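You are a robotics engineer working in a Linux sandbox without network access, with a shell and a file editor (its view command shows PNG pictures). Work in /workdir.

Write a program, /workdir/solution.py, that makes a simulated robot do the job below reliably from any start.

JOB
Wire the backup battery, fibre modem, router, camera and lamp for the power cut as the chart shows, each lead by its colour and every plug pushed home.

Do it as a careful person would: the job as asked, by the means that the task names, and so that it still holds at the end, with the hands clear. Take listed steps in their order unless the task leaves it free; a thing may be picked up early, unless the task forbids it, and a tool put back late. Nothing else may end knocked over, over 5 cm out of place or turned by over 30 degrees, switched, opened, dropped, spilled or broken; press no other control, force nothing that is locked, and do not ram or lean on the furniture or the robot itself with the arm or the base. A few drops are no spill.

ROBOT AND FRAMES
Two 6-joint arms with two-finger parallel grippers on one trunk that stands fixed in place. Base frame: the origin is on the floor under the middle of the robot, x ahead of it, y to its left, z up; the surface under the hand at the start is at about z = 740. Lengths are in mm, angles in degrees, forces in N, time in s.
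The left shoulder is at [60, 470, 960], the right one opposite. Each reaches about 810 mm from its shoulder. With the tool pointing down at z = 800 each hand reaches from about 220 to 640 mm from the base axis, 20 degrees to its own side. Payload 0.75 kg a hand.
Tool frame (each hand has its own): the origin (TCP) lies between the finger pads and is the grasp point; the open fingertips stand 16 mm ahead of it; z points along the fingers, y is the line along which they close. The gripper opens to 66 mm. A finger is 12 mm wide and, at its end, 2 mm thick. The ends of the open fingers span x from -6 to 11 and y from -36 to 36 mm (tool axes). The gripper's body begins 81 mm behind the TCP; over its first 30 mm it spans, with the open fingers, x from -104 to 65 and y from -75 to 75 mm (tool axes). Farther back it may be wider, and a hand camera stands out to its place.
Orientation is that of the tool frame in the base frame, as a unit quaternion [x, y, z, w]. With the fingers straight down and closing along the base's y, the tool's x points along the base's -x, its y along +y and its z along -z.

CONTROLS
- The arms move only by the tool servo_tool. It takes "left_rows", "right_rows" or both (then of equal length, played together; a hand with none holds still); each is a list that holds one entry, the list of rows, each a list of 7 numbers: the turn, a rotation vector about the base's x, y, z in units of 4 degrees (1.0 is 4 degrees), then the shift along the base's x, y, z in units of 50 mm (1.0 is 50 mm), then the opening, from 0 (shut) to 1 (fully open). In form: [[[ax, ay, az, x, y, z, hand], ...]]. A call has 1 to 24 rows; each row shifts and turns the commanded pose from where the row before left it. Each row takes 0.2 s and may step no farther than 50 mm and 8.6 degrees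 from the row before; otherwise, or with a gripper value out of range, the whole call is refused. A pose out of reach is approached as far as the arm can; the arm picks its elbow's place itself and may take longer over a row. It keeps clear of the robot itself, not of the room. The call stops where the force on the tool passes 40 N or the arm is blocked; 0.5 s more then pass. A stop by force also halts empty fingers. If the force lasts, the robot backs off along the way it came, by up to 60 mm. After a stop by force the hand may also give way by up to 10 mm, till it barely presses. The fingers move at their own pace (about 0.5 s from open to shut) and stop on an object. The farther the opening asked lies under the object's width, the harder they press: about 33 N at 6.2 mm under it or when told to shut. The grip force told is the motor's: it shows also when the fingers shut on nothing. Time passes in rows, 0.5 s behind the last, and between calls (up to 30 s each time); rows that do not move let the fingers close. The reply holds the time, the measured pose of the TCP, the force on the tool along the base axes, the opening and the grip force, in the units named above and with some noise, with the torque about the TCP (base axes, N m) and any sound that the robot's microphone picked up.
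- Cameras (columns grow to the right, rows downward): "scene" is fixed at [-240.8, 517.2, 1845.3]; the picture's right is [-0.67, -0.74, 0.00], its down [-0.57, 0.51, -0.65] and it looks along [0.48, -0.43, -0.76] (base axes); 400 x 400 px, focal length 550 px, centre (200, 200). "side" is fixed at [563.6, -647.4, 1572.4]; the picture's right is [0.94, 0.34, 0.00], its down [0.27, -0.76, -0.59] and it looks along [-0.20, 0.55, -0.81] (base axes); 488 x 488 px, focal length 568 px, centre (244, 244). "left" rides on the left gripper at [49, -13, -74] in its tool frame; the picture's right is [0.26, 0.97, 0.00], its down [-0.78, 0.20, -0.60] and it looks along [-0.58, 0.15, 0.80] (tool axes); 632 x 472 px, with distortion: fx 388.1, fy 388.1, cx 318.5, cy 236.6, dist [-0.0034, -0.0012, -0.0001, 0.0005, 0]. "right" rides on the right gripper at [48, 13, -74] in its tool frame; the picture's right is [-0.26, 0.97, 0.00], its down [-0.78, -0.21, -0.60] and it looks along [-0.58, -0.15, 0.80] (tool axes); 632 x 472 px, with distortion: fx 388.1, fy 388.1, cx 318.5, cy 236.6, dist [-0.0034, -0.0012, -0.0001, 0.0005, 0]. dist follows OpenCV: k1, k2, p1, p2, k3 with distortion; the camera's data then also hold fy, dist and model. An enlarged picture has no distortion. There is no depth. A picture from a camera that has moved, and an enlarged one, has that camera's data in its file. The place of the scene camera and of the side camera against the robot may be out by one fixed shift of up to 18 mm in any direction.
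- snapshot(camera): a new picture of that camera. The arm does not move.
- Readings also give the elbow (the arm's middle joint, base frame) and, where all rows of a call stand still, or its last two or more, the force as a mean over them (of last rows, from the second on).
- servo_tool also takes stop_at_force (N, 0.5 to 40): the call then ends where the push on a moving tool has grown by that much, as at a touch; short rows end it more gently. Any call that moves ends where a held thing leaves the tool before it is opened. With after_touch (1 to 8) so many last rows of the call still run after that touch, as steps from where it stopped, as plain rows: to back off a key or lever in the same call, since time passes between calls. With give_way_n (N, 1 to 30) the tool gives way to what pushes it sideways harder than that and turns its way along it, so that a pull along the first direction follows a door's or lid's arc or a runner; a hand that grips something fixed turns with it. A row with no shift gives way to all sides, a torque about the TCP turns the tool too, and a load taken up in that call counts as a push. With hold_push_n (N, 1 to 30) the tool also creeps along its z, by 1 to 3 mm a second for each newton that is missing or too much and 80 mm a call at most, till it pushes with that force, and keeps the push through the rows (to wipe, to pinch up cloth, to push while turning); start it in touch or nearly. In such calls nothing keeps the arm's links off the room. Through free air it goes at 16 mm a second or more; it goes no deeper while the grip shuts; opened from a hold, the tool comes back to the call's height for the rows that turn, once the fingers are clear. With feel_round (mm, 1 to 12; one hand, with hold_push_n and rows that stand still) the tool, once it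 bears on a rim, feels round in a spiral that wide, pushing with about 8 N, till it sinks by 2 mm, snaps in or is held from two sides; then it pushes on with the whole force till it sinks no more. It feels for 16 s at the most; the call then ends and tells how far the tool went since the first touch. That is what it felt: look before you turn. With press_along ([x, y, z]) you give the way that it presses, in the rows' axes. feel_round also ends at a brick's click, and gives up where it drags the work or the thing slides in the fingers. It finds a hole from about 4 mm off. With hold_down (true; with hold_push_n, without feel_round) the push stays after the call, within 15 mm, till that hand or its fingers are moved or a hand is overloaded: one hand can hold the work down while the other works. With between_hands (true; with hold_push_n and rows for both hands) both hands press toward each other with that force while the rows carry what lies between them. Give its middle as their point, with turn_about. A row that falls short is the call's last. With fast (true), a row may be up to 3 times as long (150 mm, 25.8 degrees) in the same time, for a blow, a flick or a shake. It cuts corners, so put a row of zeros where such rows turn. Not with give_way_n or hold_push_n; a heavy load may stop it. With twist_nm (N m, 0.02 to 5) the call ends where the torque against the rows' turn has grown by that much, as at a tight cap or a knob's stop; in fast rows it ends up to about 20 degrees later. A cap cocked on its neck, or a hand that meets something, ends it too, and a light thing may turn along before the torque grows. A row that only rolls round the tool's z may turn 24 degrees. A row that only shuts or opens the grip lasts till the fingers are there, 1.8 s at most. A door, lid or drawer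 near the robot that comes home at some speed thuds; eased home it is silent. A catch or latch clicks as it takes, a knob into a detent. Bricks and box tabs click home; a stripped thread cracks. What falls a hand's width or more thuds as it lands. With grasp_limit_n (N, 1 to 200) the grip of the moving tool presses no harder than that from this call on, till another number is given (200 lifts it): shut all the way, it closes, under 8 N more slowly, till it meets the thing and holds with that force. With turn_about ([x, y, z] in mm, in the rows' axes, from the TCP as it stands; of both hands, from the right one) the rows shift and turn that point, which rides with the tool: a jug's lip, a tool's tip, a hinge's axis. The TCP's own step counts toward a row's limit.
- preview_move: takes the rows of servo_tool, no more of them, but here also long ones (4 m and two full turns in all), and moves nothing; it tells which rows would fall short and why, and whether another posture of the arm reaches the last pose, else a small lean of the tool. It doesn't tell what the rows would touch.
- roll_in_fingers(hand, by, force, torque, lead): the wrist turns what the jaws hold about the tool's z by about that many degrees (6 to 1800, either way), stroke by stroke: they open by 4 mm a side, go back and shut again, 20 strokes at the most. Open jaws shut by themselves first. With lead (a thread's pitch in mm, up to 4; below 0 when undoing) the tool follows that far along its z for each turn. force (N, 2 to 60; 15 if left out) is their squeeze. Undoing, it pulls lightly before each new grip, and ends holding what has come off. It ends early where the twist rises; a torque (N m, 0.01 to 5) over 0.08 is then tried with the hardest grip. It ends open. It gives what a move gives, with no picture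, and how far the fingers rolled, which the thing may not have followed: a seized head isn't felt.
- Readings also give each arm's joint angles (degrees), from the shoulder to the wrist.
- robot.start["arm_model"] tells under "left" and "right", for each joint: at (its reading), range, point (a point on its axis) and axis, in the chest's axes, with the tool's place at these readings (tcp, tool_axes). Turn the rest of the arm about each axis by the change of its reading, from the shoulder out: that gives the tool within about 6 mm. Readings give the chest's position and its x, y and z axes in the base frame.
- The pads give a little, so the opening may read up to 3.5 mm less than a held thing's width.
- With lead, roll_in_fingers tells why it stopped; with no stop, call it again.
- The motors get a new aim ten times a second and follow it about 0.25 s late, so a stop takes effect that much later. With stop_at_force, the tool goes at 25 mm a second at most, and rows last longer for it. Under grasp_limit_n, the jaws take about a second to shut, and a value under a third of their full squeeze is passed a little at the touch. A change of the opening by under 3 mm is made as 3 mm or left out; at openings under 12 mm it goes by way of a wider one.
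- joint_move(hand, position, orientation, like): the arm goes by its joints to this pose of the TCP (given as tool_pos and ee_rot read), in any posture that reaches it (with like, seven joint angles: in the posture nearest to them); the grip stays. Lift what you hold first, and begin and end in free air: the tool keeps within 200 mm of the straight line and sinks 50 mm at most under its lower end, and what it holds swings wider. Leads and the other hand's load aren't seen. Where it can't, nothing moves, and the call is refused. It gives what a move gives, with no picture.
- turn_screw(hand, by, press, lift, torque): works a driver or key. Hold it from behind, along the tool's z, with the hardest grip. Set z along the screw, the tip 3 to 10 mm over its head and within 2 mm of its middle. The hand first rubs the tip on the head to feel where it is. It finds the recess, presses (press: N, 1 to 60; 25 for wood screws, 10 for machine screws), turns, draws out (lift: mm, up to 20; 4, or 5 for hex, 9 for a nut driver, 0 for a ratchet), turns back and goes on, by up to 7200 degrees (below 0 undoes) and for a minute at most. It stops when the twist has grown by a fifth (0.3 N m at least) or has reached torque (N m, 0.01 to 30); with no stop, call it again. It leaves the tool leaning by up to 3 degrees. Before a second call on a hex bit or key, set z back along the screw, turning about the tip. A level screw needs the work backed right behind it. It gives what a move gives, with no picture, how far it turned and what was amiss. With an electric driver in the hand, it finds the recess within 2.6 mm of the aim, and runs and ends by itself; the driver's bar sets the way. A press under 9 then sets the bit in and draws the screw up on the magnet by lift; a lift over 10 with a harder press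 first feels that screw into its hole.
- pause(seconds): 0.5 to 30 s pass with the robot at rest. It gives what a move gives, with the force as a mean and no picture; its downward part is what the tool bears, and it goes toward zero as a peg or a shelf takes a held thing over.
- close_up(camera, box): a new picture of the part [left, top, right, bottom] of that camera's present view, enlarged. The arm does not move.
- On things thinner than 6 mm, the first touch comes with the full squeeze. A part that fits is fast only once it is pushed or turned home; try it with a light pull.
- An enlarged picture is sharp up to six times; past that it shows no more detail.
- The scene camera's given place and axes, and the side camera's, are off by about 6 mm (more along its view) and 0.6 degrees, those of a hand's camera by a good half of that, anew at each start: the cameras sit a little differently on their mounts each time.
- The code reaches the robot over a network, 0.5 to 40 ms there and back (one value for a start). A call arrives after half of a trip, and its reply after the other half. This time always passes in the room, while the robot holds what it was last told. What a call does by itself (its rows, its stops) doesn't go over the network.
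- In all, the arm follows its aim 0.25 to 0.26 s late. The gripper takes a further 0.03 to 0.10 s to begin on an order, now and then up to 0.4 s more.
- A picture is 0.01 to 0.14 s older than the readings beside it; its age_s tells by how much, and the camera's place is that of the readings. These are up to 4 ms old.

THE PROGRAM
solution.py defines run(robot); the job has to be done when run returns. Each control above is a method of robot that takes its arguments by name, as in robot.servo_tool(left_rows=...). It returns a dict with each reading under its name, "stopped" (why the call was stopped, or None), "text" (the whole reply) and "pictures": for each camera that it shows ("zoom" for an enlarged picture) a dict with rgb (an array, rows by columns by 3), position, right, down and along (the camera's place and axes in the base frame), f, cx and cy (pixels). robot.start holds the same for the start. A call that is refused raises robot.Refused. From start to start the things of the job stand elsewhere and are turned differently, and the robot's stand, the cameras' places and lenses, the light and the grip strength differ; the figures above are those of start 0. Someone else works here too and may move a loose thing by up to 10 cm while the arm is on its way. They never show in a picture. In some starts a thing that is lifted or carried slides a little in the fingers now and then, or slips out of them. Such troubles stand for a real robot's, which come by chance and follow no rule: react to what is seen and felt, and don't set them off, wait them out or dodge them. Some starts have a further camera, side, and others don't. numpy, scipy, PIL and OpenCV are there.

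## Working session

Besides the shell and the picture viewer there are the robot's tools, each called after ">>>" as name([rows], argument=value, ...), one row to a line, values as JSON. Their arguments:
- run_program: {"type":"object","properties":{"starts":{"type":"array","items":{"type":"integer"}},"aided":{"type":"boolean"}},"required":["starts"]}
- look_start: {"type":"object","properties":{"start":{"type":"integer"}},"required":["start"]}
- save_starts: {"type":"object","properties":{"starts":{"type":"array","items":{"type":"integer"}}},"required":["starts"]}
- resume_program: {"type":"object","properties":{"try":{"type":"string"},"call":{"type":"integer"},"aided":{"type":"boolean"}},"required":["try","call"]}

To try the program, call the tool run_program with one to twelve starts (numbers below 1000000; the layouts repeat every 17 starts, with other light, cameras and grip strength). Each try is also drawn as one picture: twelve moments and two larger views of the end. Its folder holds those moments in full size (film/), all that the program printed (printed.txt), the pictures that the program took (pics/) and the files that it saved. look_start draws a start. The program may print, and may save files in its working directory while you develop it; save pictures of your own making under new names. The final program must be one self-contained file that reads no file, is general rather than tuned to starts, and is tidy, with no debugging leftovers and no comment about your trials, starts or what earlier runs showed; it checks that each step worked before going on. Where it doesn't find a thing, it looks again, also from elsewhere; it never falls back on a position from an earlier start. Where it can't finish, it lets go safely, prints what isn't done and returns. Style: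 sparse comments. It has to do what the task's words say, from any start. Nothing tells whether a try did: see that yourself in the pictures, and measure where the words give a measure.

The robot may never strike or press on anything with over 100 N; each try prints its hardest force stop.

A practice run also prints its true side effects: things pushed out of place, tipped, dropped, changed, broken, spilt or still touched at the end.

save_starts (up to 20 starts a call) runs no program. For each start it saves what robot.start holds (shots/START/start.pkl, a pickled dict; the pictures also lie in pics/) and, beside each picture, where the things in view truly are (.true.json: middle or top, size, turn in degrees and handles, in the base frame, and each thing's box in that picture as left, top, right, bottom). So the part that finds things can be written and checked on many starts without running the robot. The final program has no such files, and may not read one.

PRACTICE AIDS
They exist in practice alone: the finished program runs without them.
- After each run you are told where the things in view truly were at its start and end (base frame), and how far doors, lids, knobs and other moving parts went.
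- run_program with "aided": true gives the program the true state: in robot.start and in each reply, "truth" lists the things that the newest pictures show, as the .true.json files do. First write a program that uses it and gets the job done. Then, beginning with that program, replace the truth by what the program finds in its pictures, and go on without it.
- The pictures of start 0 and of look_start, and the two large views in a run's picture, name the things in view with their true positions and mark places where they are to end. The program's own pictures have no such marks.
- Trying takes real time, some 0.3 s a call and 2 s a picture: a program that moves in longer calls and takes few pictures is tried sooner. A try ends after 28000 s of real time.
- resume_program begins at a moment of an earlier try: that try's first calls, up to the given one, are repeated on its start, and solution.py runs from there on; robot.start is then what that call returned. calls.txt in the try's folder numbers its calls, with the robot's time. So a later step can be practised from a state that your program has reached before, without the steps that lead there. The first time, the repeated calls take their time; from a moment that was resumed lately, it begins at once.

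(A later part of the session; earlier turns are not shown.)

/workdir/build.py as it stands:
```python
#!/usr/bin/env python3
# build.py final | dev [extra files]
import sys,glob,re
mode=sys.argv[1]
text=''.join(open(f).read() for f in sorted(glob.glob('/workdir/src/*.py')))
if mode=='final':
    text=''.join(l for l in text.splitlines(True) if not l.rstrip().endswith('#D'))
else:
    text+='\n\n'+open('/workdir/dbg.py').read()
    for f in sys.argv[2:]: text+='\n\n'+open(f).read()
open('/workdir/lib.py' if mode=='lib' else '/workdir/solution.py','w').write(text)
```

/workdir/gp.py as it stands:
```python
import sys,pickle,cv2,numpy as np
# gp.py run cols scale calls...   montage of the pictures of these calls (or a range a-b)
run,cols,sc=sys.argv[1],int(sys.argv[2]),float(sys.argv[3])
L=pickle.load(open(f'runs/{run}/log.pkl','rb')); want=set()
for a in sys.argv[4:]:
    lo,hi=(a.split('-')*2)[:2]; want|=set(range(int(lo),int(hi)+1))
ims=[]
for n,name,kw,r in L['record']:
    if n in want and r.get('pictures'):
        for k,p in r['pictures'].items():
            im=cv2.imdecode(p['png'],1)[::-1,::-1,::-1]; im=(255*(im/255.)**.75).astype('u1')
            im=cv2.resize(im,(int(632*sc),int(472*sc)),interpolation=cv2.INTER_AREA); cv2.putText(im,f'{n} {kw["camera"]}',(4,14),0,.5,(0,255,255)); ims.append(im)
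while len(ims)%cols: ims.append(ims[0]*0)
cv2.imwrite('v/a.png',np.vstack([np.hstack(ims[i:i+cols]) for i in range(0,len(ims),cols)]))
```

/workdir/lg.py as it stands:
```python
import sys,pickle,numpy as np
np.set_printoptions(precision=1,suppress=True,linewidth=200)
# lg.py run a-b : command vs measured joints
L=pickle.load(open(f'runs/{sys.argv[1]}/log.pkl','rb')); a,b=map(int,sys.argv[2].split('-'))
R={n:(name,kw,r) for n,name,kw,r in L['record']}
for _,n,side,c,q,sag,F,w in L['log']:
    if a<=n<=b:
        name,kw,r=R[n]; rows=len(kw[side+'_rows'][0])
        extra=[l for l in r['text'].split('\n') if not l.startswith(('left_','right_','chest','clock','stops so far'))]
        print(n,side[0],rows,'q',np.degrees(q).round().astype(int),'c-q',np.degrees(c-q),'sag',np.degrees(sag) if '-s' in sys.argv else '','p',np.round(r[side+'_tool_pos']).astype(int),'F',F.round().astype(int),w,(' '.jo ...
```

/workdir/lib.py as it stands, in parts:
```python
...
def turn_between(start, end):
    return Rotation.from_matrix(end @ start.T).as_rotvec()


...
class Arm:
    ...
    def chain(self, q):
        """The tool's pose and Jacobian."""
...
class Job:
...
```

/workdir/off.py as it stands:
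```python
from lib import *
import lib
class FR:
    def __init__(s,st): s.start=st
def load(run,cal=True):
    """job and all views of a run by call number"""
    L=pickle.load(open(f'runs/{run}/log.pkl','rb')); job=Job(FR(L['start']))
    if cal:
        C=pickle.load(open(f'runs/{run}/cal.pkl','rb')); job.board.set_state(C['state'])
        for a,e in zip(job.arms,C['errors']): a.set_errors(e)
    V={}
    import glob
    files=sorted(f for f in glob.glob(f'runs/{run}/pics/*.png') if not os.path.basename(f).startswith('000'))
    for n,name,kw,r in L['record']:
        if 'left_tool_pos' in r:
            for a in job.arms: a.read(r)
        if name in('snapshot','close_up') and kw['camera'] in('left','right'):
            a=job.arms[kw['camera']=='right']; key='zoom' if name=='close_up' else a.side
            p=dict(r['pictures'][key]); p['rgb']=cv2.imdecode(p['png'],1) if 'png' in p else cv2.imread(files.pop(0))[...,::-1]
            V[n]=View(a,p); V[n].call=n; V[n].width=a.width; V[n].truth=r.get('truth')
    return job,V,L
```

```bash
cd /workdir && grep -h "resync" runs/021_start{24,25,26,27,28,31,32}/dbg.txt | head -40
```

```text
   resync [ 0.49 -2.44  2.25 -1.17 -1.73  0.6 ]
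   resync [-1.39  1.04  2.27  1.71 -2.67 -3.09]
   resync [-0.37 -0.67  1.76  3.69 -1.68 -3.58]
   resync [ 1.68  1.4  -0.76  1.01 -1.31 -0.22]
   resync [ 1.32 -0.14  0.5  -1.1  -1.56  1.31]
   resync [-0.31 -1.33  2.4  -0.4  -3.27  0.51]
   resync [ 0.1  -2.64  3.92 -0.36 -3.45 -0.13]
   resync [ 0.59 -2.13  4.72 -1.42 -4.54  1.61]
   resync [-0.44 -3.12  4.37  1.09 -3.74 -1.62]
   resync [-1.83  1.43  2.15  4.7  -3.89 -5.44]
   resync [-0.65  1.08  0.94  6.09 -1.65 -6.35]
   resync [-0.05  1.43 -4.86  0.25  2.78  0.26]
   resync [-0.05 -1.26  3.2   0.01 -4.19  0.26]
   resync [ 0.05 -2.93  4.65  0.09 -4.15 -1.03]
   resync [-0.35  0.17  0.79  3.63 -1.27 -3.98]
   resync [-0.3   1.67 -4.66  1.07  2.25 -0.04]
   resync [-0.98  2.48  0.48  0.97 -1.48 -1.96]
   resync [-0.57  1.14 -4.63  0.82  2.04  0.54]
```

```bash
cd /workdir && python3 lg.py 021_start25 734-748 60; python3 gp.py 021_start25 3 0.5 722-750; ls runs/021_start25/film | head -30; grep -n "" runs/021_start25/calls.txt | sed -n '735,742p' | cut -c1-150
```

```text
734 r 2 q [ 57  32 112  -6  63 146] c-q [-0.7  0.2 -0.1  0.6 -0.8 -0.3] sag  p [ 239 -230  762] F [0 0 5] 25.7 right joints allow a turn about the tool's z of: [20.0, -210
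735 r 3 q [ 56  32 112  -6  63 146] c-q [-0.6  0.2 -0.2  0.7 -0.6 -0.4] sag  p [ 240 -231  762] F [1 1 3] 13.0 right joints allow a turn about the tool's z of: [20.0, -210
736 r 6 q [ 57  26 108  -5  73 145] c-q [-0.4 -1.  -0.6  0.7 -0.7 -1.1] sag  p [ 242 -217  819] F [ 1  1 -4] 13.0 right joints allow a turn about the tool's z of: [30.0, -320
737 r 14 q [ 70   8 118 -23  92 148] c-q [-0.7 -0.1  0.1  0.4 -0.7  0.1] sag  p [ 212 -277  930] F [1 1 3] 13.0 right joints allow a turn about the tool's z of: [20.0, -320
738 r 15 q [ 90 -15 104 -65 112  98] c-q [-0.3 -0.9 -0.7  0.4 -0.2 -0.2] sag  p [ 227 -262 1191] F [ 0  1 -4] 13.0 right joints allow a turn about the tool's z of: [70.0, -270
739 r 8 q [ 90 -10  86 -82 112  74] c-q [-1.7 -0.9 -3.6 -5.2 -0.2 -0.3] sag  p [ 245 -240 1294] F [ -3  -4 -36] 13.0 right joints allow a turn about the tool's z of: [100.0, -24
740 r 21 q [ 90  13  67 -89  95  76] c-q [ -3.7  20.5 -37.8 -12.3 -20.1  -5.8] sag  p [ 261  -64 1286] F [-1 14 -2] 12.7 right joints allow a turn about the tool's z of: [90.0, -250
741 r 21 q [ 51  33  91  -5  81 145] c-q [ 0.6  2.7 -3.   0.8 -0.3 -1.3] sag  p [ 311 -186  828] F [1 1 2] 12.7 right joints allow a turn about the tool's z of: [30.0, -320
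742 r 5 q [ 52  39  91  -4  75 144] c-q [ 0.9  2.6 -3.8  0.8 -0.1 -1. ] sag  p [ 301 -179  779] F [-3 -3  3] 12.7 right joints allow a turn about the tool's z of: [30.0, -320
743 r 2 q [ 52  39  92  -4  74 144] c-q [ 0.7  2.8 -3.5  0.7 -0.1 -1. ] sag  p [ 300 -179  774] F [1 1 2] 12.7 right joints allow a turn about the tool's z of: [30.0, -320
744 r 2 q [ 53  40  93  -4  73 144] c-q [ 0.4  2.8 -3.2  0.6 -0.3 -1.1] sag  p [ 299 -182  770] F [1 1 3] 12.7 right joints allow a turn about the tool's z of: [30.0, -320
745 r 2 q [ 52  40  94  -4  72 144] c-q [ 0.4  2.8 -3.4  0.7 -0.2 -1. ] sag  p [ 298 -185  767] F [0 1 2] 12.7 right joints allow a turn about the tool's z of: [30.0, -310
746 r 2 q [ 52  40  94  -4  71 144] c-q [ 0.2  2.8 -3.3  0.6 -0.2 -1.1] sag  p [ 298 -186  765] F [0 2 2] 12.7 right joints allow a turn about the tool's z of: [30.0, -310
747 r 3 q [ 52  40  94  -4  71 144] c-q [ 0.4  2.8 -3.5  0.6 -0.  -1. ] sag  p [ 298 -187  764] F [0 2 3] 27.0 right joints allow a turn about the tool's z of: [30.0, -310
748 r 4 q [ 53  38  90  -4  78 144] c-q [ 0.8  1.5 -4.3  0.8  0.1 -1.3] sag  p [ 301 -173  796] F [ 0 -1 -4] 26.8 right joints allow a turn about the tool's z of: [30.0, -310
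00_0s.png
01_47s.png
02_111s.png
03_163s.png
04_265s.png
05_369s.png
06_563s.png
07_780s.png
08_967s.png
09_1133s.png
10_1395s.png
11_1565s.png
735:735 1178.9 s servo_tool
736:736 1180.6 s servo_tool
737:737 1184.1 s servo_tool
738:738 1187.7 s servo_tool
739:739 1189.8 s servo_tool
740:740 1193.0 s servo_tool
741:741 1198.3 s servo_tool
742:742 1199.8 s servo_tool
```

View /workdir/runs/021_start25/film.png

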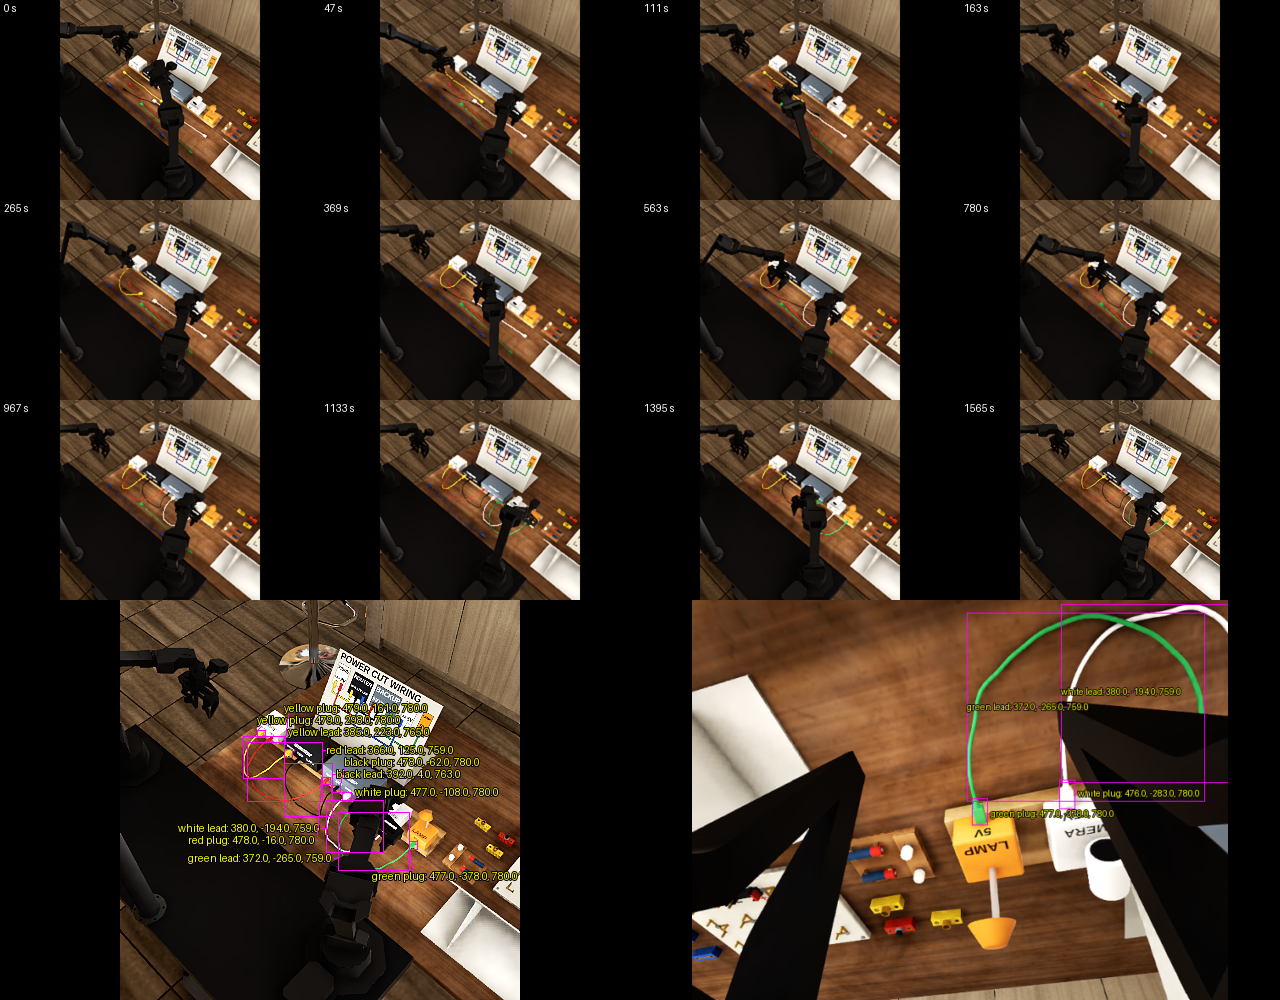

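```bash
cd /workdir && grep -n "resync\|^PLAN\|CHECKPOINT" runs/021_start25/dbg.txt | cut -c1-100 | head -20; python3 lg.py 021_start25 186-206 0 | cut -c1-130;  python3 lg.py 021_start25 260-280 0 | cut -c1-130
```

```text
5:CHECKPOINT 82
20:PLAN 84 Socket(device='FIBRE', label='LAN', y=23, kind='network', colour='yellow') 5 left (12, 25
35:CHECKPOINT 105
50:CHECKPOINT 145
64:PLAN 148 Socket(device='ROUTER', label='WAN', y=46, kind='network', colour='yellow') 4 left (12, 
72:CHECKPOINT 164
87:CHECKPOINT 204
98:   resync [ 0.49 -2.44  2.25 -1.17 -1.73  0.6 ]
101:PLAN 206 Socket(device='BACKUP', label='USB A', y=-23, kind='usb-a', colour='white') 2 right (12
116:CHECKPOINT 228
133:   resync [-1.39  1.04  2.27  1.71 -2.67 -3.09]
134:CHECKPOINT 277
146:PLAN 280 Socket(device='CAMERA', label='5V', y=-23, kind='usb-c', colour='white') 5 right (12, 2
154:CHECKPOINT 296
165:CHECKPOINT 332
174:   resync [-0.37 -0.67  1.76  3.69 -1.68 -3.58]
179:PLAN 339 Socket(device='ROUTER', label='12V', y=0, kind='barrel', colour='black') 2 left (12, 25
194:CHECKPOINT 363
210:CHECKPOINT 404
220:PLAN 406 Socket(device='BACKUP', label='12V', y=23, kind='barrel', colour='black') 11 right (16,
186 l 3 q [ 43  36  94 -27  35  63] c-q [-0.4  0.8 -1.7  0.6  0.8 -0.2] sag  p [474 160 793] F [1 0 0] 26.8 
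187 l 4 q [ 44  31  96 -25  39  61] c-q [ 0.5 -0.6 -0.9  0.3  0.9 -0.4] sag  p [460 160 826] F [ 8 -8 -4] 26.8 
188 l 14 q [37 42 69  7 76 34] c-q [-0.2  0.7 -1.7  0.1  0.9 -0.2] sag  p [445 149 840] F [-11   8   1] 65.8 
190 l 6 q [52 36 66 16 90 49] c-q [-0.1 -0.6 -1.9  0.4  1.   0.3] sag  p [308  58 914] F [ 0  2 -5] 65.8 
192 l 9 q [40 17 96 14 81 36] c-q [-0.4 -0.2  0.1  0.  -0.1 -0.8] sag  p [314 192 925] F [ 8 -8 -1] 65.8 
194 l 9 q [ 23   5 115   9  78  19] c-q [ 0.1  0.4 -0.3 -0.6 -0.2 -0.2] sag  p [310 330 918] F [ 8 -4 -2] 65.8 
196 l 5 q [ 26 -15 121   1  73  25] c-q [ 0.7  0.3  0.4 -0.6 -0.4  0.9] sag  p [303 349 985] F [ 7 -2  2] 65.8 
197 r 6 q [  7   2 121   7  76   6] c-q [-0.3  1.1 -0.4 -1.2 -0.7 -0.4] sag  p [ 308 -418  904] F [-6  1  0] 66.0 
199 r 8 q [ 28   9 112  13  76  25] c-q [ 0.3  1.2 -0.8 -0.5  0.   0. ] sag  p [ 309 -290  905] F [-6 -4  0] 66.0 
201 r 9 q [43 23 92 17 80 40] c-q [ 0.1  1.1 -1.3 -0.2  0.8 -0.2] sag  p [ 311 -154  905] F [-5 -5  0] 66.0 
203 r 9 q [53 43 56 19 93 53] c-q [ 0.3  1.6 -3.5  0.2  2.1  0.5] sag  p [310 -26 905] F [ -7 -11   0] 66.0 
205 r 16 q [ 55  59  39  -6 102 -34] c-q [ 0.7 -2.4  1.8 -1.3 -1.8  0.3] sag  p [376 -56 840] F [10 14 -2] 66.0 
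260 r 4 q [ 49  36  89 -30  42  73] c-q [-1.  -0.4  1.   2.2 -3.1 -2.3] sag  p [ 456 -115  821] F [ 7  7 -5] 29.9 
261 r 15 q [40 50 54 10 81 40] c-q [-1.   1.   0.3  2.1 -1.5 -2.4] sag  p [455 -98 834] F [-11  -7   1] 65.8 
263 r 6 q [54 46 51 19 95 54] c-q [-1.  -2.   2.7  2.2 -2.5 -2.1] sag  p [309 -16 906] F [ 0  1 -5] 65.8 
265 r 10 q [43 21 92 17 81 40] c-q [-1.3 -0.3  2.4  2.1 -2.8 -3.1] sag  p [ 308 -159  916] F [ 7  7 -1] 65.8 
267 r 9 q [ 28   8 112  14  77  25] c-q [-1.6  1.1  1.8  1.6 -2.7 -3.4] sag  p [ 305 -286  913] F [ 6  4 -2] 65.8 
269 r 7 q [  6   2 121   6  77   6] c-q [ 0.2  0.2 -0.2 -0.4 -0.3  0.3] sag  p [ 312 -422  907] F [ 7  2 -2] 65.8 
271 r 8 q [ 26 -16 122   3  74  27] c-q [ 0.1  0.2 -0.7 -0.1 -0.3 -0. ] sag  p [ 296 -346  984] F [ 2  0 -3] 65.8 
272 l 5 q [ 24   5 115   9  78  20] c-q [ 0.1  1.2 -0.9 -0.2 -0.1 -0.1] sag  p [308 329 913] F [-7  3 -1] 65.8 
274 l 9 q [41 18 97 13 80 36] c-q [ 0.1  1.  -1.3  0.2  0.6  0.1] sag  p [309 193 913] F [-7  6  0] 65.8 
276 l 9 q [52 36 66 16 90 49] c-q [ 0.2  0.8 -1.5  0.8  0.7 -0. ] sag  p [312  61 914] F [-8 11 -1] 65.8 
278 l 20 q [ 26 -15 120   2  74  24] c-q [ 0.1 -0.1  0.7 -0.7 -0.5  0.2] sag  p [302 346 990] F [ 6 -4  2] 65.8 
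279 r 12 q [ 19   8 130  27  51  56] c-q [-0.7  1.1 -0.5  1.1  0.3 -0.7] sag  p [ 307 -311  842] F [1 1 3] 65.8 
```

```bash
cd /workdir && cat > t25.py <<'E'
from off import *
import sys
for run in sys.argv[1:]:
    L=pickle.load(open(f'runs/{run}/log.pkl','rb')); job=Job(FR(L['start']))
    R={n:(name,kw,r) for n,name,kw,r in L['record']}
    # true command = start pose + sum of rows, reset at stops
    out={'left':[],'right':[]}; stopped=set()
    for _,n,side,c,q,sag,F,w in L['log']:
        a=job.arms[side=='right']
        if R[n][2]['stopped']: stopped.add(side)
        if n+1 in R and R[n+1][0] in('snapshot','close_up') and w>60 and side not in stopped:
            A,B=a.chain(c)[0],a.chain(q)[0]
            out[side].append(np.r_[n,A.p-B.p,np.degrees(turn_between(B.R,A.R)),np.degrees(q[2]),np.degrees(c-q)[2]])
    for side,o in out.items():
        o=np.array(o); print(run,side,len(o),'mean',o[:,1:7].mean(0).round(1),'sd',o[:,1:7].std(0).round(1),'max',abs(o[:,1:7]-o[:,1:7].mean(0)).max(0).round(1))
    if len(sys.argv)==2:
        for r in out['right'][10:45]: print(r.round(1))
E
./build.py lib; python3 t25.py 019_start13 019_start15 019_start17 019_start23 021_start24; python3 t25.py 021_start25
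```

```text
019_start13 left 20 mean [ 2.5 -2.8 -1.3 -0.  -0.2  0.1] sd [2.4 2.2 4.7 0.6 0.6 0.4] max [ 5.3  4.8 14.4  1.4  1.1  0.8]
019_start13 right 130 mean [-0.4  0.5  1.5  0.3 -0.1  0.1] sd [2.6 3.  3.8 0.7 0.4 0.4] max [ 6.9  6.1 16.8  1.8  1.5  1. ]
019_start15 left 99 mean [ 4.3 -4.5  6.3 -0.  -0.1  0.2] sd [3.7 3.5 8.1 0.7 0.6 0.4] max [ 9.6  8.9 27.4  2.5  1.8  1.1]
019_start15 right 26 mean [ 2.4  1.1  0.2 -0.1 -0.3  0.1] sd [2.5 2.8 3.4 0.7 0.6 0.4] max [4.5 6.  9.4 1.3 1.8 0.8]
019_start17 left 42 mean [ 4.1 -2.9  1.1 -0.  -0.3 -0.2] sd [1.9 2.4 3.7 0.6 0.5 0.4] max [ 4.   7.4 15.   1.9  1.3  1.2]
019_start17 right 34 mean [ 3.2  2.6  1.1 -0.1 -0.5  0.2] sd [2.2 2.7 4.3 0.7 0.6 0.5] max [ 6.1  5.8 15.5  1.6  1.3  0.9]
019_start23 left 91 mean [ 4.4 -3.5 -1.2 -0.2 -0.2 -0.3] sd [2.8 2.3 4.  0.6 0.5 0.3] max [ 7.9  5.9 16.7  2.2  1.4  0.9]
019_start23 right 122 mean [ 3.4  1.   0.3  0.1 -0.1  0.3] sd [2.  2.8 4.2 0.6 0.4 0.3] max [ 4.8  6.5 16.4  2.   1.4  1. ]
021_start24 left 69 mean [ 2.1 -2.6  0.7 -0.1 -0.1 -0.2] sd [1.8 2.  3.4 0.5 0.4 0.3] max [ 3.7  4.3 13.1  1.7  1.2  0.9]
021_start24 right 92 mean [ 1.1  1.4  0.9  0.  -0.2  0.2] sd [2.2 2.7 5.1 0.6 0.5 0.4] max [ 5.6  5.1 14.4  2.   1.5  1.3]
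021_start25 left 116 mean [ 4.8 -4.8  1.3 -0.2 -1.1 -0.3] sd [3.1 3.4 4.  0.6 0.9 0.3] max [ 7.   8.1 13.2  1.9  1.8  1.1]
021_start25 right 72 mean [ 2.9  1.9  1.8  0.3 -0.2  0.2] sd [2.2 3.  5.8 0.9 0.6 0.3] max [ 5.5  7.  18.1  3.1  2.4  0.9]
[ 57.   -1.4   1.3  -6.4  -0.4   1.1   0.  134.2  -0.6]
[ 59.    6.6   0.8  -2.4  -0.7  -0.7  -0.6 132.2  -1.1]
[ 61.    6.5   0.2  -3.7  -0.6  -0.4  -0.3 115.1  -1.2]
[ 63.    1.3  -1.5  -2.6  -1.3  -1.    0.  133.    0.4]
[ 65.    3.8   3.   -1.7  -0.3  -0.2   0.2 130.5  -1.1]
[68.  -1.4  4.1  1.9  0.1  0.5  0.4 54.7 -2. ]
[70.   3.4 -2.5  5.5  0.6 -0.4  0.5 90.  -0.2]
[ 72.    1.2  -1.8   0.1  -0.2  -0.6   0.5 111.4   0.1]
[ 74.   -0.8  -1.5  -3.8  -0.9  -0.4   0.7 120.7   0.6]
[138.    3.2  -1.2  -5.2  -1.    0.1   0.5 121.1  -0.4]
[140.    3.6   3.5  -3.3  -0.7   0.2   0.6 112.6  -1.3]
[142.    1.2   4.3  -1.9  -0.3   0.6   0.4  91.3  -1.6]
[144.   -1.4   2.2   2.9   0.3   0.5   0.5  53.3  -1.1]
[197.    4.3  -5.1  -4.7  -0.9  -0.1   0.7 121.5  -0.4]
[199.    3.1   1.3  -4.   -0.6   0.2   0.5 112.3  -0.8]
[201.    2.2   2.6  -1.6  -0.3   0.3   0.6  91.5  -1.3]
[203.    0.7   5.6   2.9  -0.1   0.3   0.4  55.9  -3.5]
[205.    0.6   4.7  13.2   1.3  -2.5   0.8  38.7   1.8]
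[261.    3.8  -0.6 -10.2   2.1   0.9   0.5  54.4   0.3]
[263.    2.2   0.4   6.5   3.4   0.5  -0.2  51.4   2.7]
[265.    0.8  -2.3  -7.7   2.7   0.4  -0.   92.1   2.4]
[267.    1.6  -3.9 -13.7   2.    0.3   0.1 112.4   1.8]
[269.    2.   -0.5  -0.7  -0.4  -0.4   0.1 121.   -0.2]
[279.    1.9   0.   -2.8   0.7   0.9  -0.8 129.9  -0.5]
[316.    7.9   1.7   1.8   0.1  -0.2   0.1  90.3  -2.3]
[318.    0.3   4.    3.    0.7   0.3  -0.   53.1  -1.5]
[320.    4.   -1.5   8.5   0.8  -0.4   0.3  90.9  -0.6]
[322.    3.4  -2.8   2.3   0.   -0.5   0.3 111.4  -0.3]
[324.    0.6   0.9   0.2  -0.4  -0.4   0.2 120.9   0. ]
[397.    5.9  -1.3  -0.9  -0.5  -0.    0.1 121.7  -1.2]
[399.    5.1   5.6  -0.3  -0.1   0.1   0.1 112.3  -1.8]
[401.    2.7   3.5   0.4   0.2   0.4   0.2  90.7  -1.5]
[403.    2.7   4.7   4.7   0.6   0.3   0.2  55.3  -3. ]
[405.    0.7   4.7   8.8   1.   -1.9   0.5  93.4   0.1]
[452.    6.2   3.3   6.1   0.4  -0.1  -0.1  55.3  -3.2]
```

```bash
cd /workdir && awk "/^PLAN 86 /{p=1} p{print} /^TROUBLE/{if(p)exit}" runs/021_start35/dbg.txt | grep -v "option\|dangle" | cut -c1-150 | tail -52; python3 gp.py 021_start35 3 0.6 86-190
```

```text
   push 5 [-12.96  -0.49  -1.57] [ 0.11  0.7  -0.25] [-10.5   0.6   2.2] 12.9
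   push 7 [-12.96  -0.5   -1.57] [ 0.07  0.69 -0.24] [-11.1  -0.2   3.2] 12.9
   push 9 [-12.94  -0.61  -1.68] [ 0.07  0.7  -0.24] [-11.3  -1.1   3.3] 12.9
   push 12 [-12.82  -0.56  -1.65] [ 0.25  0.64 -0.49] [-17.2   0.    3.2] 12.9
   push 0 [-13.19  -0.66  -2.25] [ 0.06  0.51 -0.16] [ 0.9 -1.2  3.1] 12.9
   fit 128 v1 yellow network 1.00 [-0.13  0.    0.06  0.05  0.22 -0.2 ]
   held 1.0 [-0.13 -0.04  0.01] [ 0.05  0.22 -0.2 ]
   socket [-0.    0.14 -0.06] 12.9
CHECKPOINT 128
   settled 0.23475240120642157 [-2.13  0.14 -0.19] [ 0.21  0.54 -0.09]
   push 1.5 [-12.88  -0.47  -0.06] [ 0.09  0.65 -0.11] [-2.2 -1.9  7.5] 12.9
   push 3 [-12.87  -0.47  -0.06] [ 0.09  0.62 -0.12] [-7.  -0.3  6.1] 12.9
   push 5 [-12.87  -0.56  -0.06] [ 0.12  0.6  -0.11] [-8.9 -1.1  6.5] 12.9
   push 7 [-12.79  -0.64  -0.06] [ 0.15  0.6  -0.13] [-16.3   1.4   5.3] 12.9
   push 9 [-12.7   -0.73  -0.05] [ 0.2   0.58 -0.32] [-15.3  -1.2   5.1] 12.9
   push 12 [-12.51  -0.84  -0.32] [ 0.13  0.58 -0.32] [-19.3   1.7   4.2] 12.9
   push 14 [-12.09  -0.48  -0.17] [ 0.19  0.5  -0.24] [-18.6  -0.9   6.2] 12.9
   push 16 [-11.85  -0.54   0.08] [ 0.21  0.4  -0.35] [-23.3  -1.1   7.7] 12.9
   push 18 [-11.86  -0.57   0.07] [ 0.28  0.4  -0.47] [-20.6  -2.6   6.3] 12.9
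   push 20 [-11.66  -0.73   0.09] [ 0.22  0.39 -0.58] [-21.8  -3.5   8.4] 12.9
   push 22 [-11.52  -0.81   0.19] [ 0.1   0.42 -0.48] [-31.4   0.1   6.8] 12.9
   push 24 [-11.24  -0.75   0.21] [ 0.13  0.39 -0.56] [-29.6  -1.2   4.9] 12.9
   push 26 [-11.05  -0.8    0.32] [ 0.09  0.38 -0.47] [-32.3  -0.7   6. ] 12.9
   push 28 [-10.73  -1.04   0.62] [ 0.15  0.35 -0.79] [-37.5   0.    5.7] 12.9
   push 40 [ 0.06 -0.85  5.63] [-0.47 -1.47 -0.63] [-23.2  -4.   -2.9] 12.6
   push 0 [-0.03 -0.35  4.59] [-0.04 -0.28 -0.14] [-12.1   4.3   7.7] 12.6
   fit 159 v1 yellow network 0.71 [-6.08  0.35  0.08 -0.26  0.03 -0.53]
   gap 6.0757228161722665 FIBRE LAN
   at grasp [-1.28  0.44  0.17] [-0.2  -0.36 -0.99]
   grip 12.9 14
   push 1.5 [-6.26  0.39  0.11] [ 0.07  0.1  -0.54] [-5.3  3.7 -1. ] 12.9
   push 3 [-6.17  0.36  0.03] [-0.06  0.17 -0.  ] [-4.5  1.6  0.4] 12.9
   push 5 [-6.17  0.36  0.03] [-0.07  0.18  0.01] [-9.2  2.3  0. ] 12.9
   push 7 [-6.23  0.36 -0.13] [0.08 0.08 0.24] [-6.  -0.1 -0.7] 12.9
   push 9 [-6.16  0.27 -0.2 ] [0.04 0.27 0.  ] [-11.8   1.8  -1. ] 12.9
   push 12 [-5.62  0.15  0.05] [ 0.11 -0.02  0.27] [-11.4  -0.2   0. ] 12.9
   push 14 [-5.51  0.03  0.01] [0.15 0.08 0.15] [-16.7   0.9  -1.7] 12.9
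   push 16 [-5.41 -0.15 -0.05] [ 0.27  0.04 -0.05] [-15.6  -2.    1.2] 12.9
   push 18 [-4.93 -0.25 -0.28] [ 0.1   0.08 -0.23] [-17.1  -2.6  -1.8] 12.9
   push 20 [-4.89 -0.3  -0.33] [ 0.16  0.08 -0.2 ] [-22.4   0.3  -2.3] 12.9
   push 22 [-4.79 -0.33 -0.45] [ 0.11  0.07 -0.17] [-22.1  -1.5   0.1] 12.9
   push 24 [-4.74 -0.53 -0.44] [ 0.17  0.12 -0.41] [-25.9   0.8  -1.7] 12.9
   push 26 [-4.63 -0.51 -0.53] [ 0.15  0.14 -0.42] [-28.5   0.2  -1.8] 12.9
   push 28 [-4.47 -0.64 -0.5 ] [ 0.07  0.18 -0.45] [-26.7  -2.   -0.4] 12.9
   push 30 [-4.13 -0.49 -0.49] [ 0.07  0.08 -0.29] [-31.1  -0.6  -1. ] 12.9
   push 32 [-3.48 -0.53 -0.54] [ 0.17 -0.11 -0.21] [-30.8  -4.1  -0.6] 12.9
   push 34 [-3.41 -0.75 -0.65] [ 0.29 -0.04 -0.51] [-36.7  -0.2  -1.3] 12.9
  NOTE 186 336.9 stopped in row 2 (left hand): the force on the tool passed its limit at 40 N (the readings are from after the stop); the commanded po
the left arm was held up: stopped in row 2 (left hand): the force on the tool passed its limit at 40 N (the readings are from after the stop); the com
   push 0 [-3.7   0.18 -0.  ] [ 0.31 -0.02 -0.06] [-0.9  1.7  0.1] 12.9
  NOTE 188 339.4 stopped in row 5 (left hand): the force on the tool passed its limit at 40 N (the readings are from after the stop); the commanded po
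TROUBLE 188 the left arm was held up: stopped in row 5 (left hand): the force on the tool passed its limit at 40 N (the readings are from after the st
```

View /workdir/v/a.png

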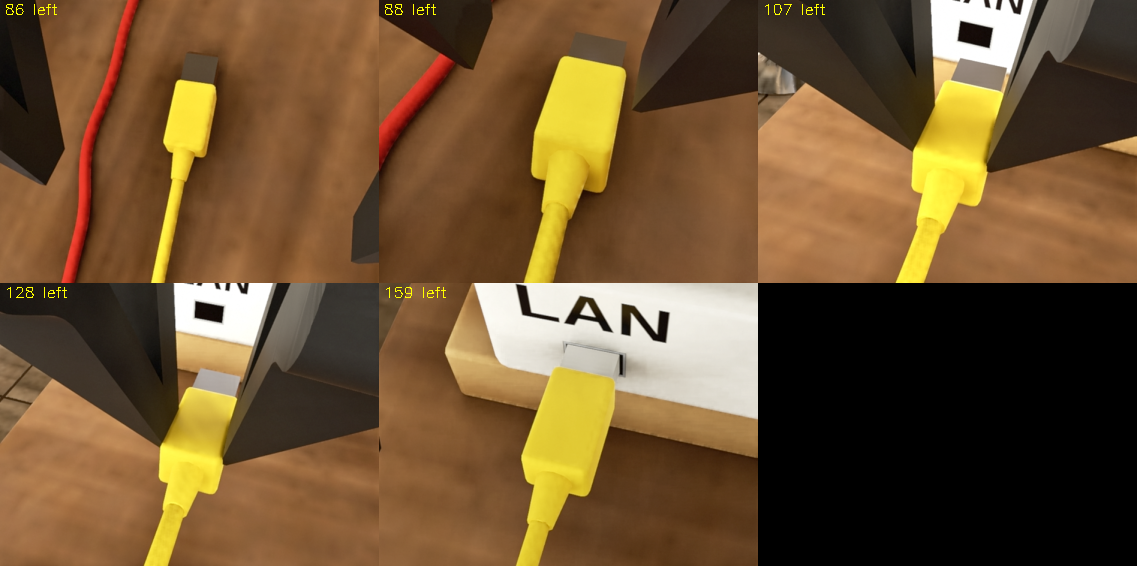

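```bash
cd /workdir && cat > t26.py <<'E'
import sys,re,glob,numpy as np
f=lambda l:[float(x) for x in re.findall(r'-?\d+\.?\d*(?:e-?\d+)?',l)]
LEN={'network':14,'barrel':10,'usb-a':10,'usb-c':7}
rows=[]
for run in [r for a in sys.argv[1:] for r in glob.glob(f'runs/{a}*')]:
    cur=None
    for l in open(run+'/dbg.txt'):
        t=l.strip()
        if t.startswith('PLAN'): kind=re.search(r"kind='([\w-]+)'",t)[1]; call=t.split()[1]; side=re.search(r'\) \d+ (\w+)',t)[1]
        if t.startswith('grip'): g=f(t)[0]
        if t.startswith('held'): h=f(t)
        if t.startswith('settled'): cur=dict(run=run[5:],call=call,kind=kind,side=side,g=g,h=h,P=[],snap=0,s=f(t))
        if cur is None: continue
        if t.startswith('NOTE') and 'snap' in t: cur['snap']=1
        if t.startswith('push'):
            v=f(t)
            if v[0]==0: cur['end']=v; rows.append(cur); cur=None
            else: cur['P'].append(v)
import pickle; pickle.dump(rows,open('ins.pkl','wb'))
for kind in LEN:
    R=[r for r in rows if r['kind']==kind and r['P'] and not(kind=='network' and r['g']<12)]
    ok=[r for r in R if r['snap']]; print('==',kind,len(R),'snapped',len(ok))
    for F in (1.5,5,9,12,16):
        d=[p[1]+LEN[kind] for r in ok for p in r['P'] if p[0]==F]
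        print('  F',F,'depth pct',np.percentile(d,[0,3,10,25,50,90]).round(1),len(d))
    print('  snap force',np.percentile([r['P'][-1][0] for r in ok],[0,10,50,90,100]))
    for r in R:
        if not r['snap']:
            d={p[0]:p[1]+LEN[kind] for p in r['P']}
            print('   ',r['run'][:3]+r['run'][9:],r['call'],r['side'][0],'h%.2f'%r['h'][0],'roll%.0f'%r['h'][4],'yz',r['P'][0][2:4],[round(d[k],1) for k in (1.5,5,9,12,16,20) if k in d],'end%.1f'%r['end'][1])
E
python3 t26.py 021 019 | cut -c1-130
```

```text
== network 99 snapped 85
  F 1.5 depth pct [0.1 0.7 1.5 2.3 2.9 4.4] 85
  F 5 depth pct [0.3 1.  2.3 3.9 4.8 7.5] 85
  F 9 depth pct [ 1.   1.6  4.6  7.1  7.7 10.1] 85
  F 12 depth pct [ 1.4  2.3  5.9  8.   8.7 11.5] 83
  F 16 depth pct [ 1.6  4.9  7.   8.9  9.9 13.2] 67
  snap force [ 9.  12.8 18.  24.  30. ]
    02135 86 l h0.99 roll0 yz [-0.33, -1.33] [0.9, 1.0, 1.1, 1.2] end-13.2
    02135 86 l h1.00 roll0 yz [-0.47, -0.06] [1.1, 1.1, 1.3, 1.5, 2.2, 2.3] end-0.0
    02135 1403 l h0.97 roll5 yz [-0.44, -0.13] [0.7, 0.8, 0.9, 1.0] end-13.2
    02135 1403 l h0.97 roll-1 yz [-0.52, -0.51] [0.1, 0.1, 0.0, 0.1] end-14.2
    02130 86 l h0.74 roll-6 yz [0.62, -0.62] [4.3, 4.5, 4.7, 4.8, 4.9, 5.0] end-9.3
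    01919 143 l h0.94 roll-5 yz [0.69, -0.58] [2.8, 4.5, 4.6, 4.7, 4.8, 4.9] end-9.3
    01919 143 l h0.96 roll1 yz [-0.75, 0.32] [3.3, 3.5, 3.5, 4.6, 4.7, 4.8] end-9.3
    01919 814 l h0.70 roll-2 yz [-0.96, -0.53] [2.2, 2.2, 2.7, 3.8, 3.9, 3.9] end-3.6
    01919 814 l h0.90 roll-0 yz [-0.85, 0.56] [3.2, 5.6, 7.1, 7.7, 9.1, 9.4] end-4.6
    01921 287 l h0.92 roll-4 yz [0.61, -0.44] [1.7, 1.8, 2.0, 2.0, 2.4, 2.7] end-2.2
    01913 87 l h0.98 roll11 yz [-0.26, -0.52] [0.8, 1.0, 1.2, 2.1, 2.3, 2.7] end-11.4
    01913 87 l h0.95 roll-1 yz [-0.37, -0.42] [1.4, 1.6, 1.8, 1.9, 2.0, 2.7] end5.5
    01916 218 l h0.62 roll-12 yz [1.12, -1.42] [3.3, 3.9, 4.0, 3.8, 4.1, 4.0] end-10.4
    01916 218 l h0.87 roll7 yz [-0.57, -0.72] [3.1, 3.4, 3.9, 4.0, 4.2, 5.4] end-8.7
== barrel 95 snapped 83
  F 1.5 depth pct [0.3 0.6 1.3 2.3 2.9 3.7] 83
  F 5 depth pct [0.4 1.5 2.5 3.1 4.  5.2] 83
  F 9 depth pct [0.5 2.9 3.7 4.4 5.3 6.8] 83
  F 12 depth pct [2.  3.6 4.5 5.2 6.  9.1] 80
  F 16 depth pct [2.2 4.2 5.  6.  6.7 9.9] 62
  snap force [ 9. 12. 18. 24. 40.]
    02137 914 l h0.38 roll-0 yz [3.12, 0.56] [7.1, 12.9] end12.2
    02137 976 r h0.93 roll-0 yz [0.88, -2.66] [1.7, 1.8, 2.4, 2.4, 2.7, 2.6] end-3.1
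    02137 1101 l h0.21 roll-0 yz [-0.63, 0.16] [1.7, 1.9, 2.4, 2.8, 3.4, 4.2] end-5.6
    02127 579 l h1.00 roll0 yz [0.19, 0.09] [5.4, 6.8, 8.2, 8.8] end-0.9
    02129 534 r h0.80 roll0 yz [1.0, -2.74] [0.2, 1.0, 1.8, 1.9, 3.3, 3.8] end-6.5
    02129 534 r h0.75 roll0 yz [0.48, -2.13] [-0.3, 0.3, 1.2, 1.6, 2.7, 3.2] end-7.6
    02129 669 l h0.77 roll-0 yz [-1.08, -1.11] [1.3, 1.4, 1.6, 1.8, 2.2, 2.2] end-7.7
    02129 669 l h0.80 roll-0 yz [-0.88, -0.53] [1.5, 1.7, 1.9, 1.9, 2.5, 2.4] end-7.4
    02129 771 l h0.36 roll0 yz [-0.41, -1.88] [-0.6, -0.6, 0.3, 0.8] end-9.4
    01919 970 r h0.66 roll-0 yz [-0.34, -0.06] [2.2, 4.3, 5.2, 5.5] end-1.1
    01914 807 l h0.22 roll-0 yz [0.01, -0.34] [3.1, 3.3, 3.5, 3.6, 4.2] end-4.3
    01914 807 l h0.29 roll0 yz [-0.45, -1.48] [2.0, 2.1, 2.3, 3.0, 3.4, 6.6] end3.2
== usb-a 61 snapped 40
  F 1.5 depth pct [-0.4 -0.   0.5  1.   1.8  2.4] 40
  F 5 depth pct [-0.   0.3  0.9  1.7  2.5  3.8] 40
  F 9 depth pct [1.  1.9 2.5 2.8 3.9 5.1] 40
  F 12 depth pct [2.4 2.7 3.1 3.9 4.9 6.5] 40
  F 16 depth pct [3.2 3.5 4.2 4.5 5.5 8.5] 31
  snap force [12. 14. 19. 26. 34.]
    02124 442 r h0.77 roll-6 yz [2.87, -2.49] [-1.4, -1.4, -1.0, -1.0] end-11.2
    02124 442 r h0.93 roll7 yz [1.58, -1.85] [-0.6, -0.5, -0.4, -0.5] end-10.9
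    02128 266 r h0.45 roll-1 yz [0.47, -0.67] [3.1, 3.3, 3.5, 3.6, 3.9, 4.1] end-5.6
    02128 266 r h0.50 roll2 yz [0.87, -0.29] [2.9, 2.8, 3.0, 3.2, 3.3, 3.5] end-4.8
    01918 399 r h0.77 roll0 yz [0.57, 0.2] [2.0, 2.4, 3.3, 4.2] end-5.7
    01918 399 r h0.78 roll0 yz [0.54, 0.29] [2.2, 2.3, 2.6, 3.8] end-6.1
    01919 363 r h0.96 roll7 yz [0.8, -0.43] [2.0, 2.7, 2.7, 2.8, 2.9, 3.0] end-2.0
    01919 363 r h0.93 roll-2 yz [1.16, 0.54] [2.3, 3.4, 3.9, 3.8, 3.8, 4.0] end-0.1
    01921 177 r h0.59 roll17 yz [0.32, -0.96] [2.1, 2.3, 2.6, 2.5, 3.1, 3.3] end-7.3
    01921 177 r h0.85 roll-18 yz [1.3, 0.23] [3.2, 4.9, 6.3, 6.3, 7.4, 7.8] end-1.4
    01914 144 r h0.96 roll8 yz [0.47, -0.38] [1.6, 2.3, 2.9, 4.5, 4.6, 4.8] end4.4
    01920 249 r h0.89 roll1 yz [0.59, 0.32] [3.2, 3.3, 3.7, 5.1] end-5.0
    01920 249 r h0.66 roll-0 yz [0.59, -0.47] [2.5, 2.7, 3.0, 3.4] end-6.0
    01915 139 r h0.99 roll5 yz [0.88, 0.37] [3.0, 4.0, 4.2, 4.2, 4.2, 4.4] end-5.7
    01915 139 r h0.93 roll-2 yz [1.12, 0.38] [1.9, 2.9, 4.0, 4.3, 4.5, 5.0] end-3.4
    01915 242 r h0.92 roll1 yz [-0.17, 0.19] [4.5, 5.7, 5.9, 6.2, 6.8, 7.0] end-1.6
    01915 242 r h0.94 roll-0 yz [0.25, 0.69] [3.5, 4.8, 5.6, 6.2, 6.6, 7.4] end-1.7
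    01915 344 r h0.91 roll1 yz [0.67, 0.07] [3.7, 4.7, 6.1, 6.5, 6.9, 7.1] end-1.6
    01915 344 r h0.92 roll0 yz [1.16, -0.27] [2.7, 2.8, 3.2, 3.2, 3.3, 3.3] end-7.3
    01915 445 r h0.56 roll0 yz [0.91, -0.1] [3.6, 4.7, 5.1, 6.2, 7.0, 7.2] end-0.2
    01915 749 r h0.79 roll1 yz [-0.24, -2.71] [0.2, 0.4, 0.5, 0.7] end-9.5
== usb-c 66 snapped 42
  F 1.5 depth pct [-0.1  0.1  0.5  1.5  1.8  2.6] 42
  F 5 depth pct [0.3 0.6 1.  1.8 2.2 3.6] 42
  F 9 depth pct [0.3 0.8 1.8 2.3 3.2 5.2] 41
  F 12 depth pct [1.3 1.5 2.2 2.6 3.9 5.7] 36
  F 16 depth pct [1.9 2.  2.5 3.1 4.6 7.6] 21
  snap force [ 7.  9. 15. 20. 24.]
    02135 800 r h0.88 roll-0 yz [0.52, -1.79] [-0.2, -0.2, -0.1, -0.2] end-7.5
    02126 514 r h0.80 roll-0 yz [-0.19, -2.63] [-1.1, -1.2, -1.1, -1.0] end-8.2
    02126 514 r h0.83 roll-0 yz [0.24, -2.88] [-1.3, -1.2, -1.2, -1.1] end-8.2
    02132 552 r h0.77 roll6 yz [-1.11, -2.83] [-0.9, -0.9, -0.9, -0.7] end-7.8
    02130 236 r h0.77 roll-6 yz [0.29, -0.43] [0.7, 1.5, 1.8, 2.6, 3.0, 3.5] end-3.6
    02130 531 r h0.92 roll0 yz [-0.16, -1.41] [0.0, 0.1, 0.1, 0.2] end-7.7
    02130 531 r h0.91 roll0 yz [-0.28, -1.57] [0.4, 0.2, 0.3, 0.3] end-6.8
    02131 464 r h0.67 roll6 yz [-0.29, -0.57] [2.1, 2.8, 3.3, 3.8, 4.0, 4.2] end-2.4
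    01917 254 r h0.97 roll1 yz [1.98, -1.08] [1.7, 1.8, 1.8, 1.9, 2.0, 2.1] end-2.7
    01917 254 r h0.73 roll18 yz [0.65, -0.03] [1.5, 1.7, 1.8, 1.8, 2.2, 2.5] end0.6
    01918 314 r h0.99 roll-0 yz [0.76, -2.01] [-1.5, -1.5, -1.4, -1.4] end-8.5
    01918 314 r h0.97 roll-0 yz [1.0, -1.95] [-1.3, -1.3, -1.2, -1.2] end-8.3
    01919 301 r h1.00 roll-13 yz [0.53, -1.02] [0.1, 0.8, 1.0, 1.7, 1.8, 2.0] end3.1
    01923 329 r h0.92 roll-1 yz [0.3, -2.47] [-0.8, -0.7, -0.6, -0.5] end-7.6
    01923 329 r h0.94 roll-1 yz [0.16, -1.5] [-0.5, -0.5, -0.5, -0.4] end-7.7
    01923 672 r h0.85 roll6 yz [-0.45, -1.8] [-0.6, -0.7, -0.6, -0.6] end-7.6
    01923 672 r h0.81 roll-0 yz [-0.21, -0.77] [0.9, 1.0, 1.3, 1.5, 1.8, 1.9] end0.7
    01922 359 r h0.78 roll0 yz [0.52, -1.56] [-0.2, -0.1, 0.5, 1.0] end-6.0
    01913 407 r h0.85 roll-0 yz [-0.04, -1.98] [-0.9, -0.9, -0.8, -0.8] end-7.9
    01913 407 r h0.87 roll-0 yz [0.46, -2.15] [-0.9, -0.9, -0.9, -0.9] end-8.0
    01913 558 r h0.79 roll-0 yz [0.16, -1.56] [-0.4, -0.3, -0.2, -0.2] end-7.3
    01913 558 r h0.83 roll1 yz [0.16, -2.28] [-0.8, -0.8, -0.8, -0.7] end-8.0
    01913 643 r h0.88 roll0 yz [-0.37, -1.96] [-0.6, -0.5, -0.4, -0.4] end-7.6
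    01913 643 r h0.93 roll-0 yz [-0.5, -2.75] [-0.5, -0.4, -0.4, -0.4] end-7.4
```

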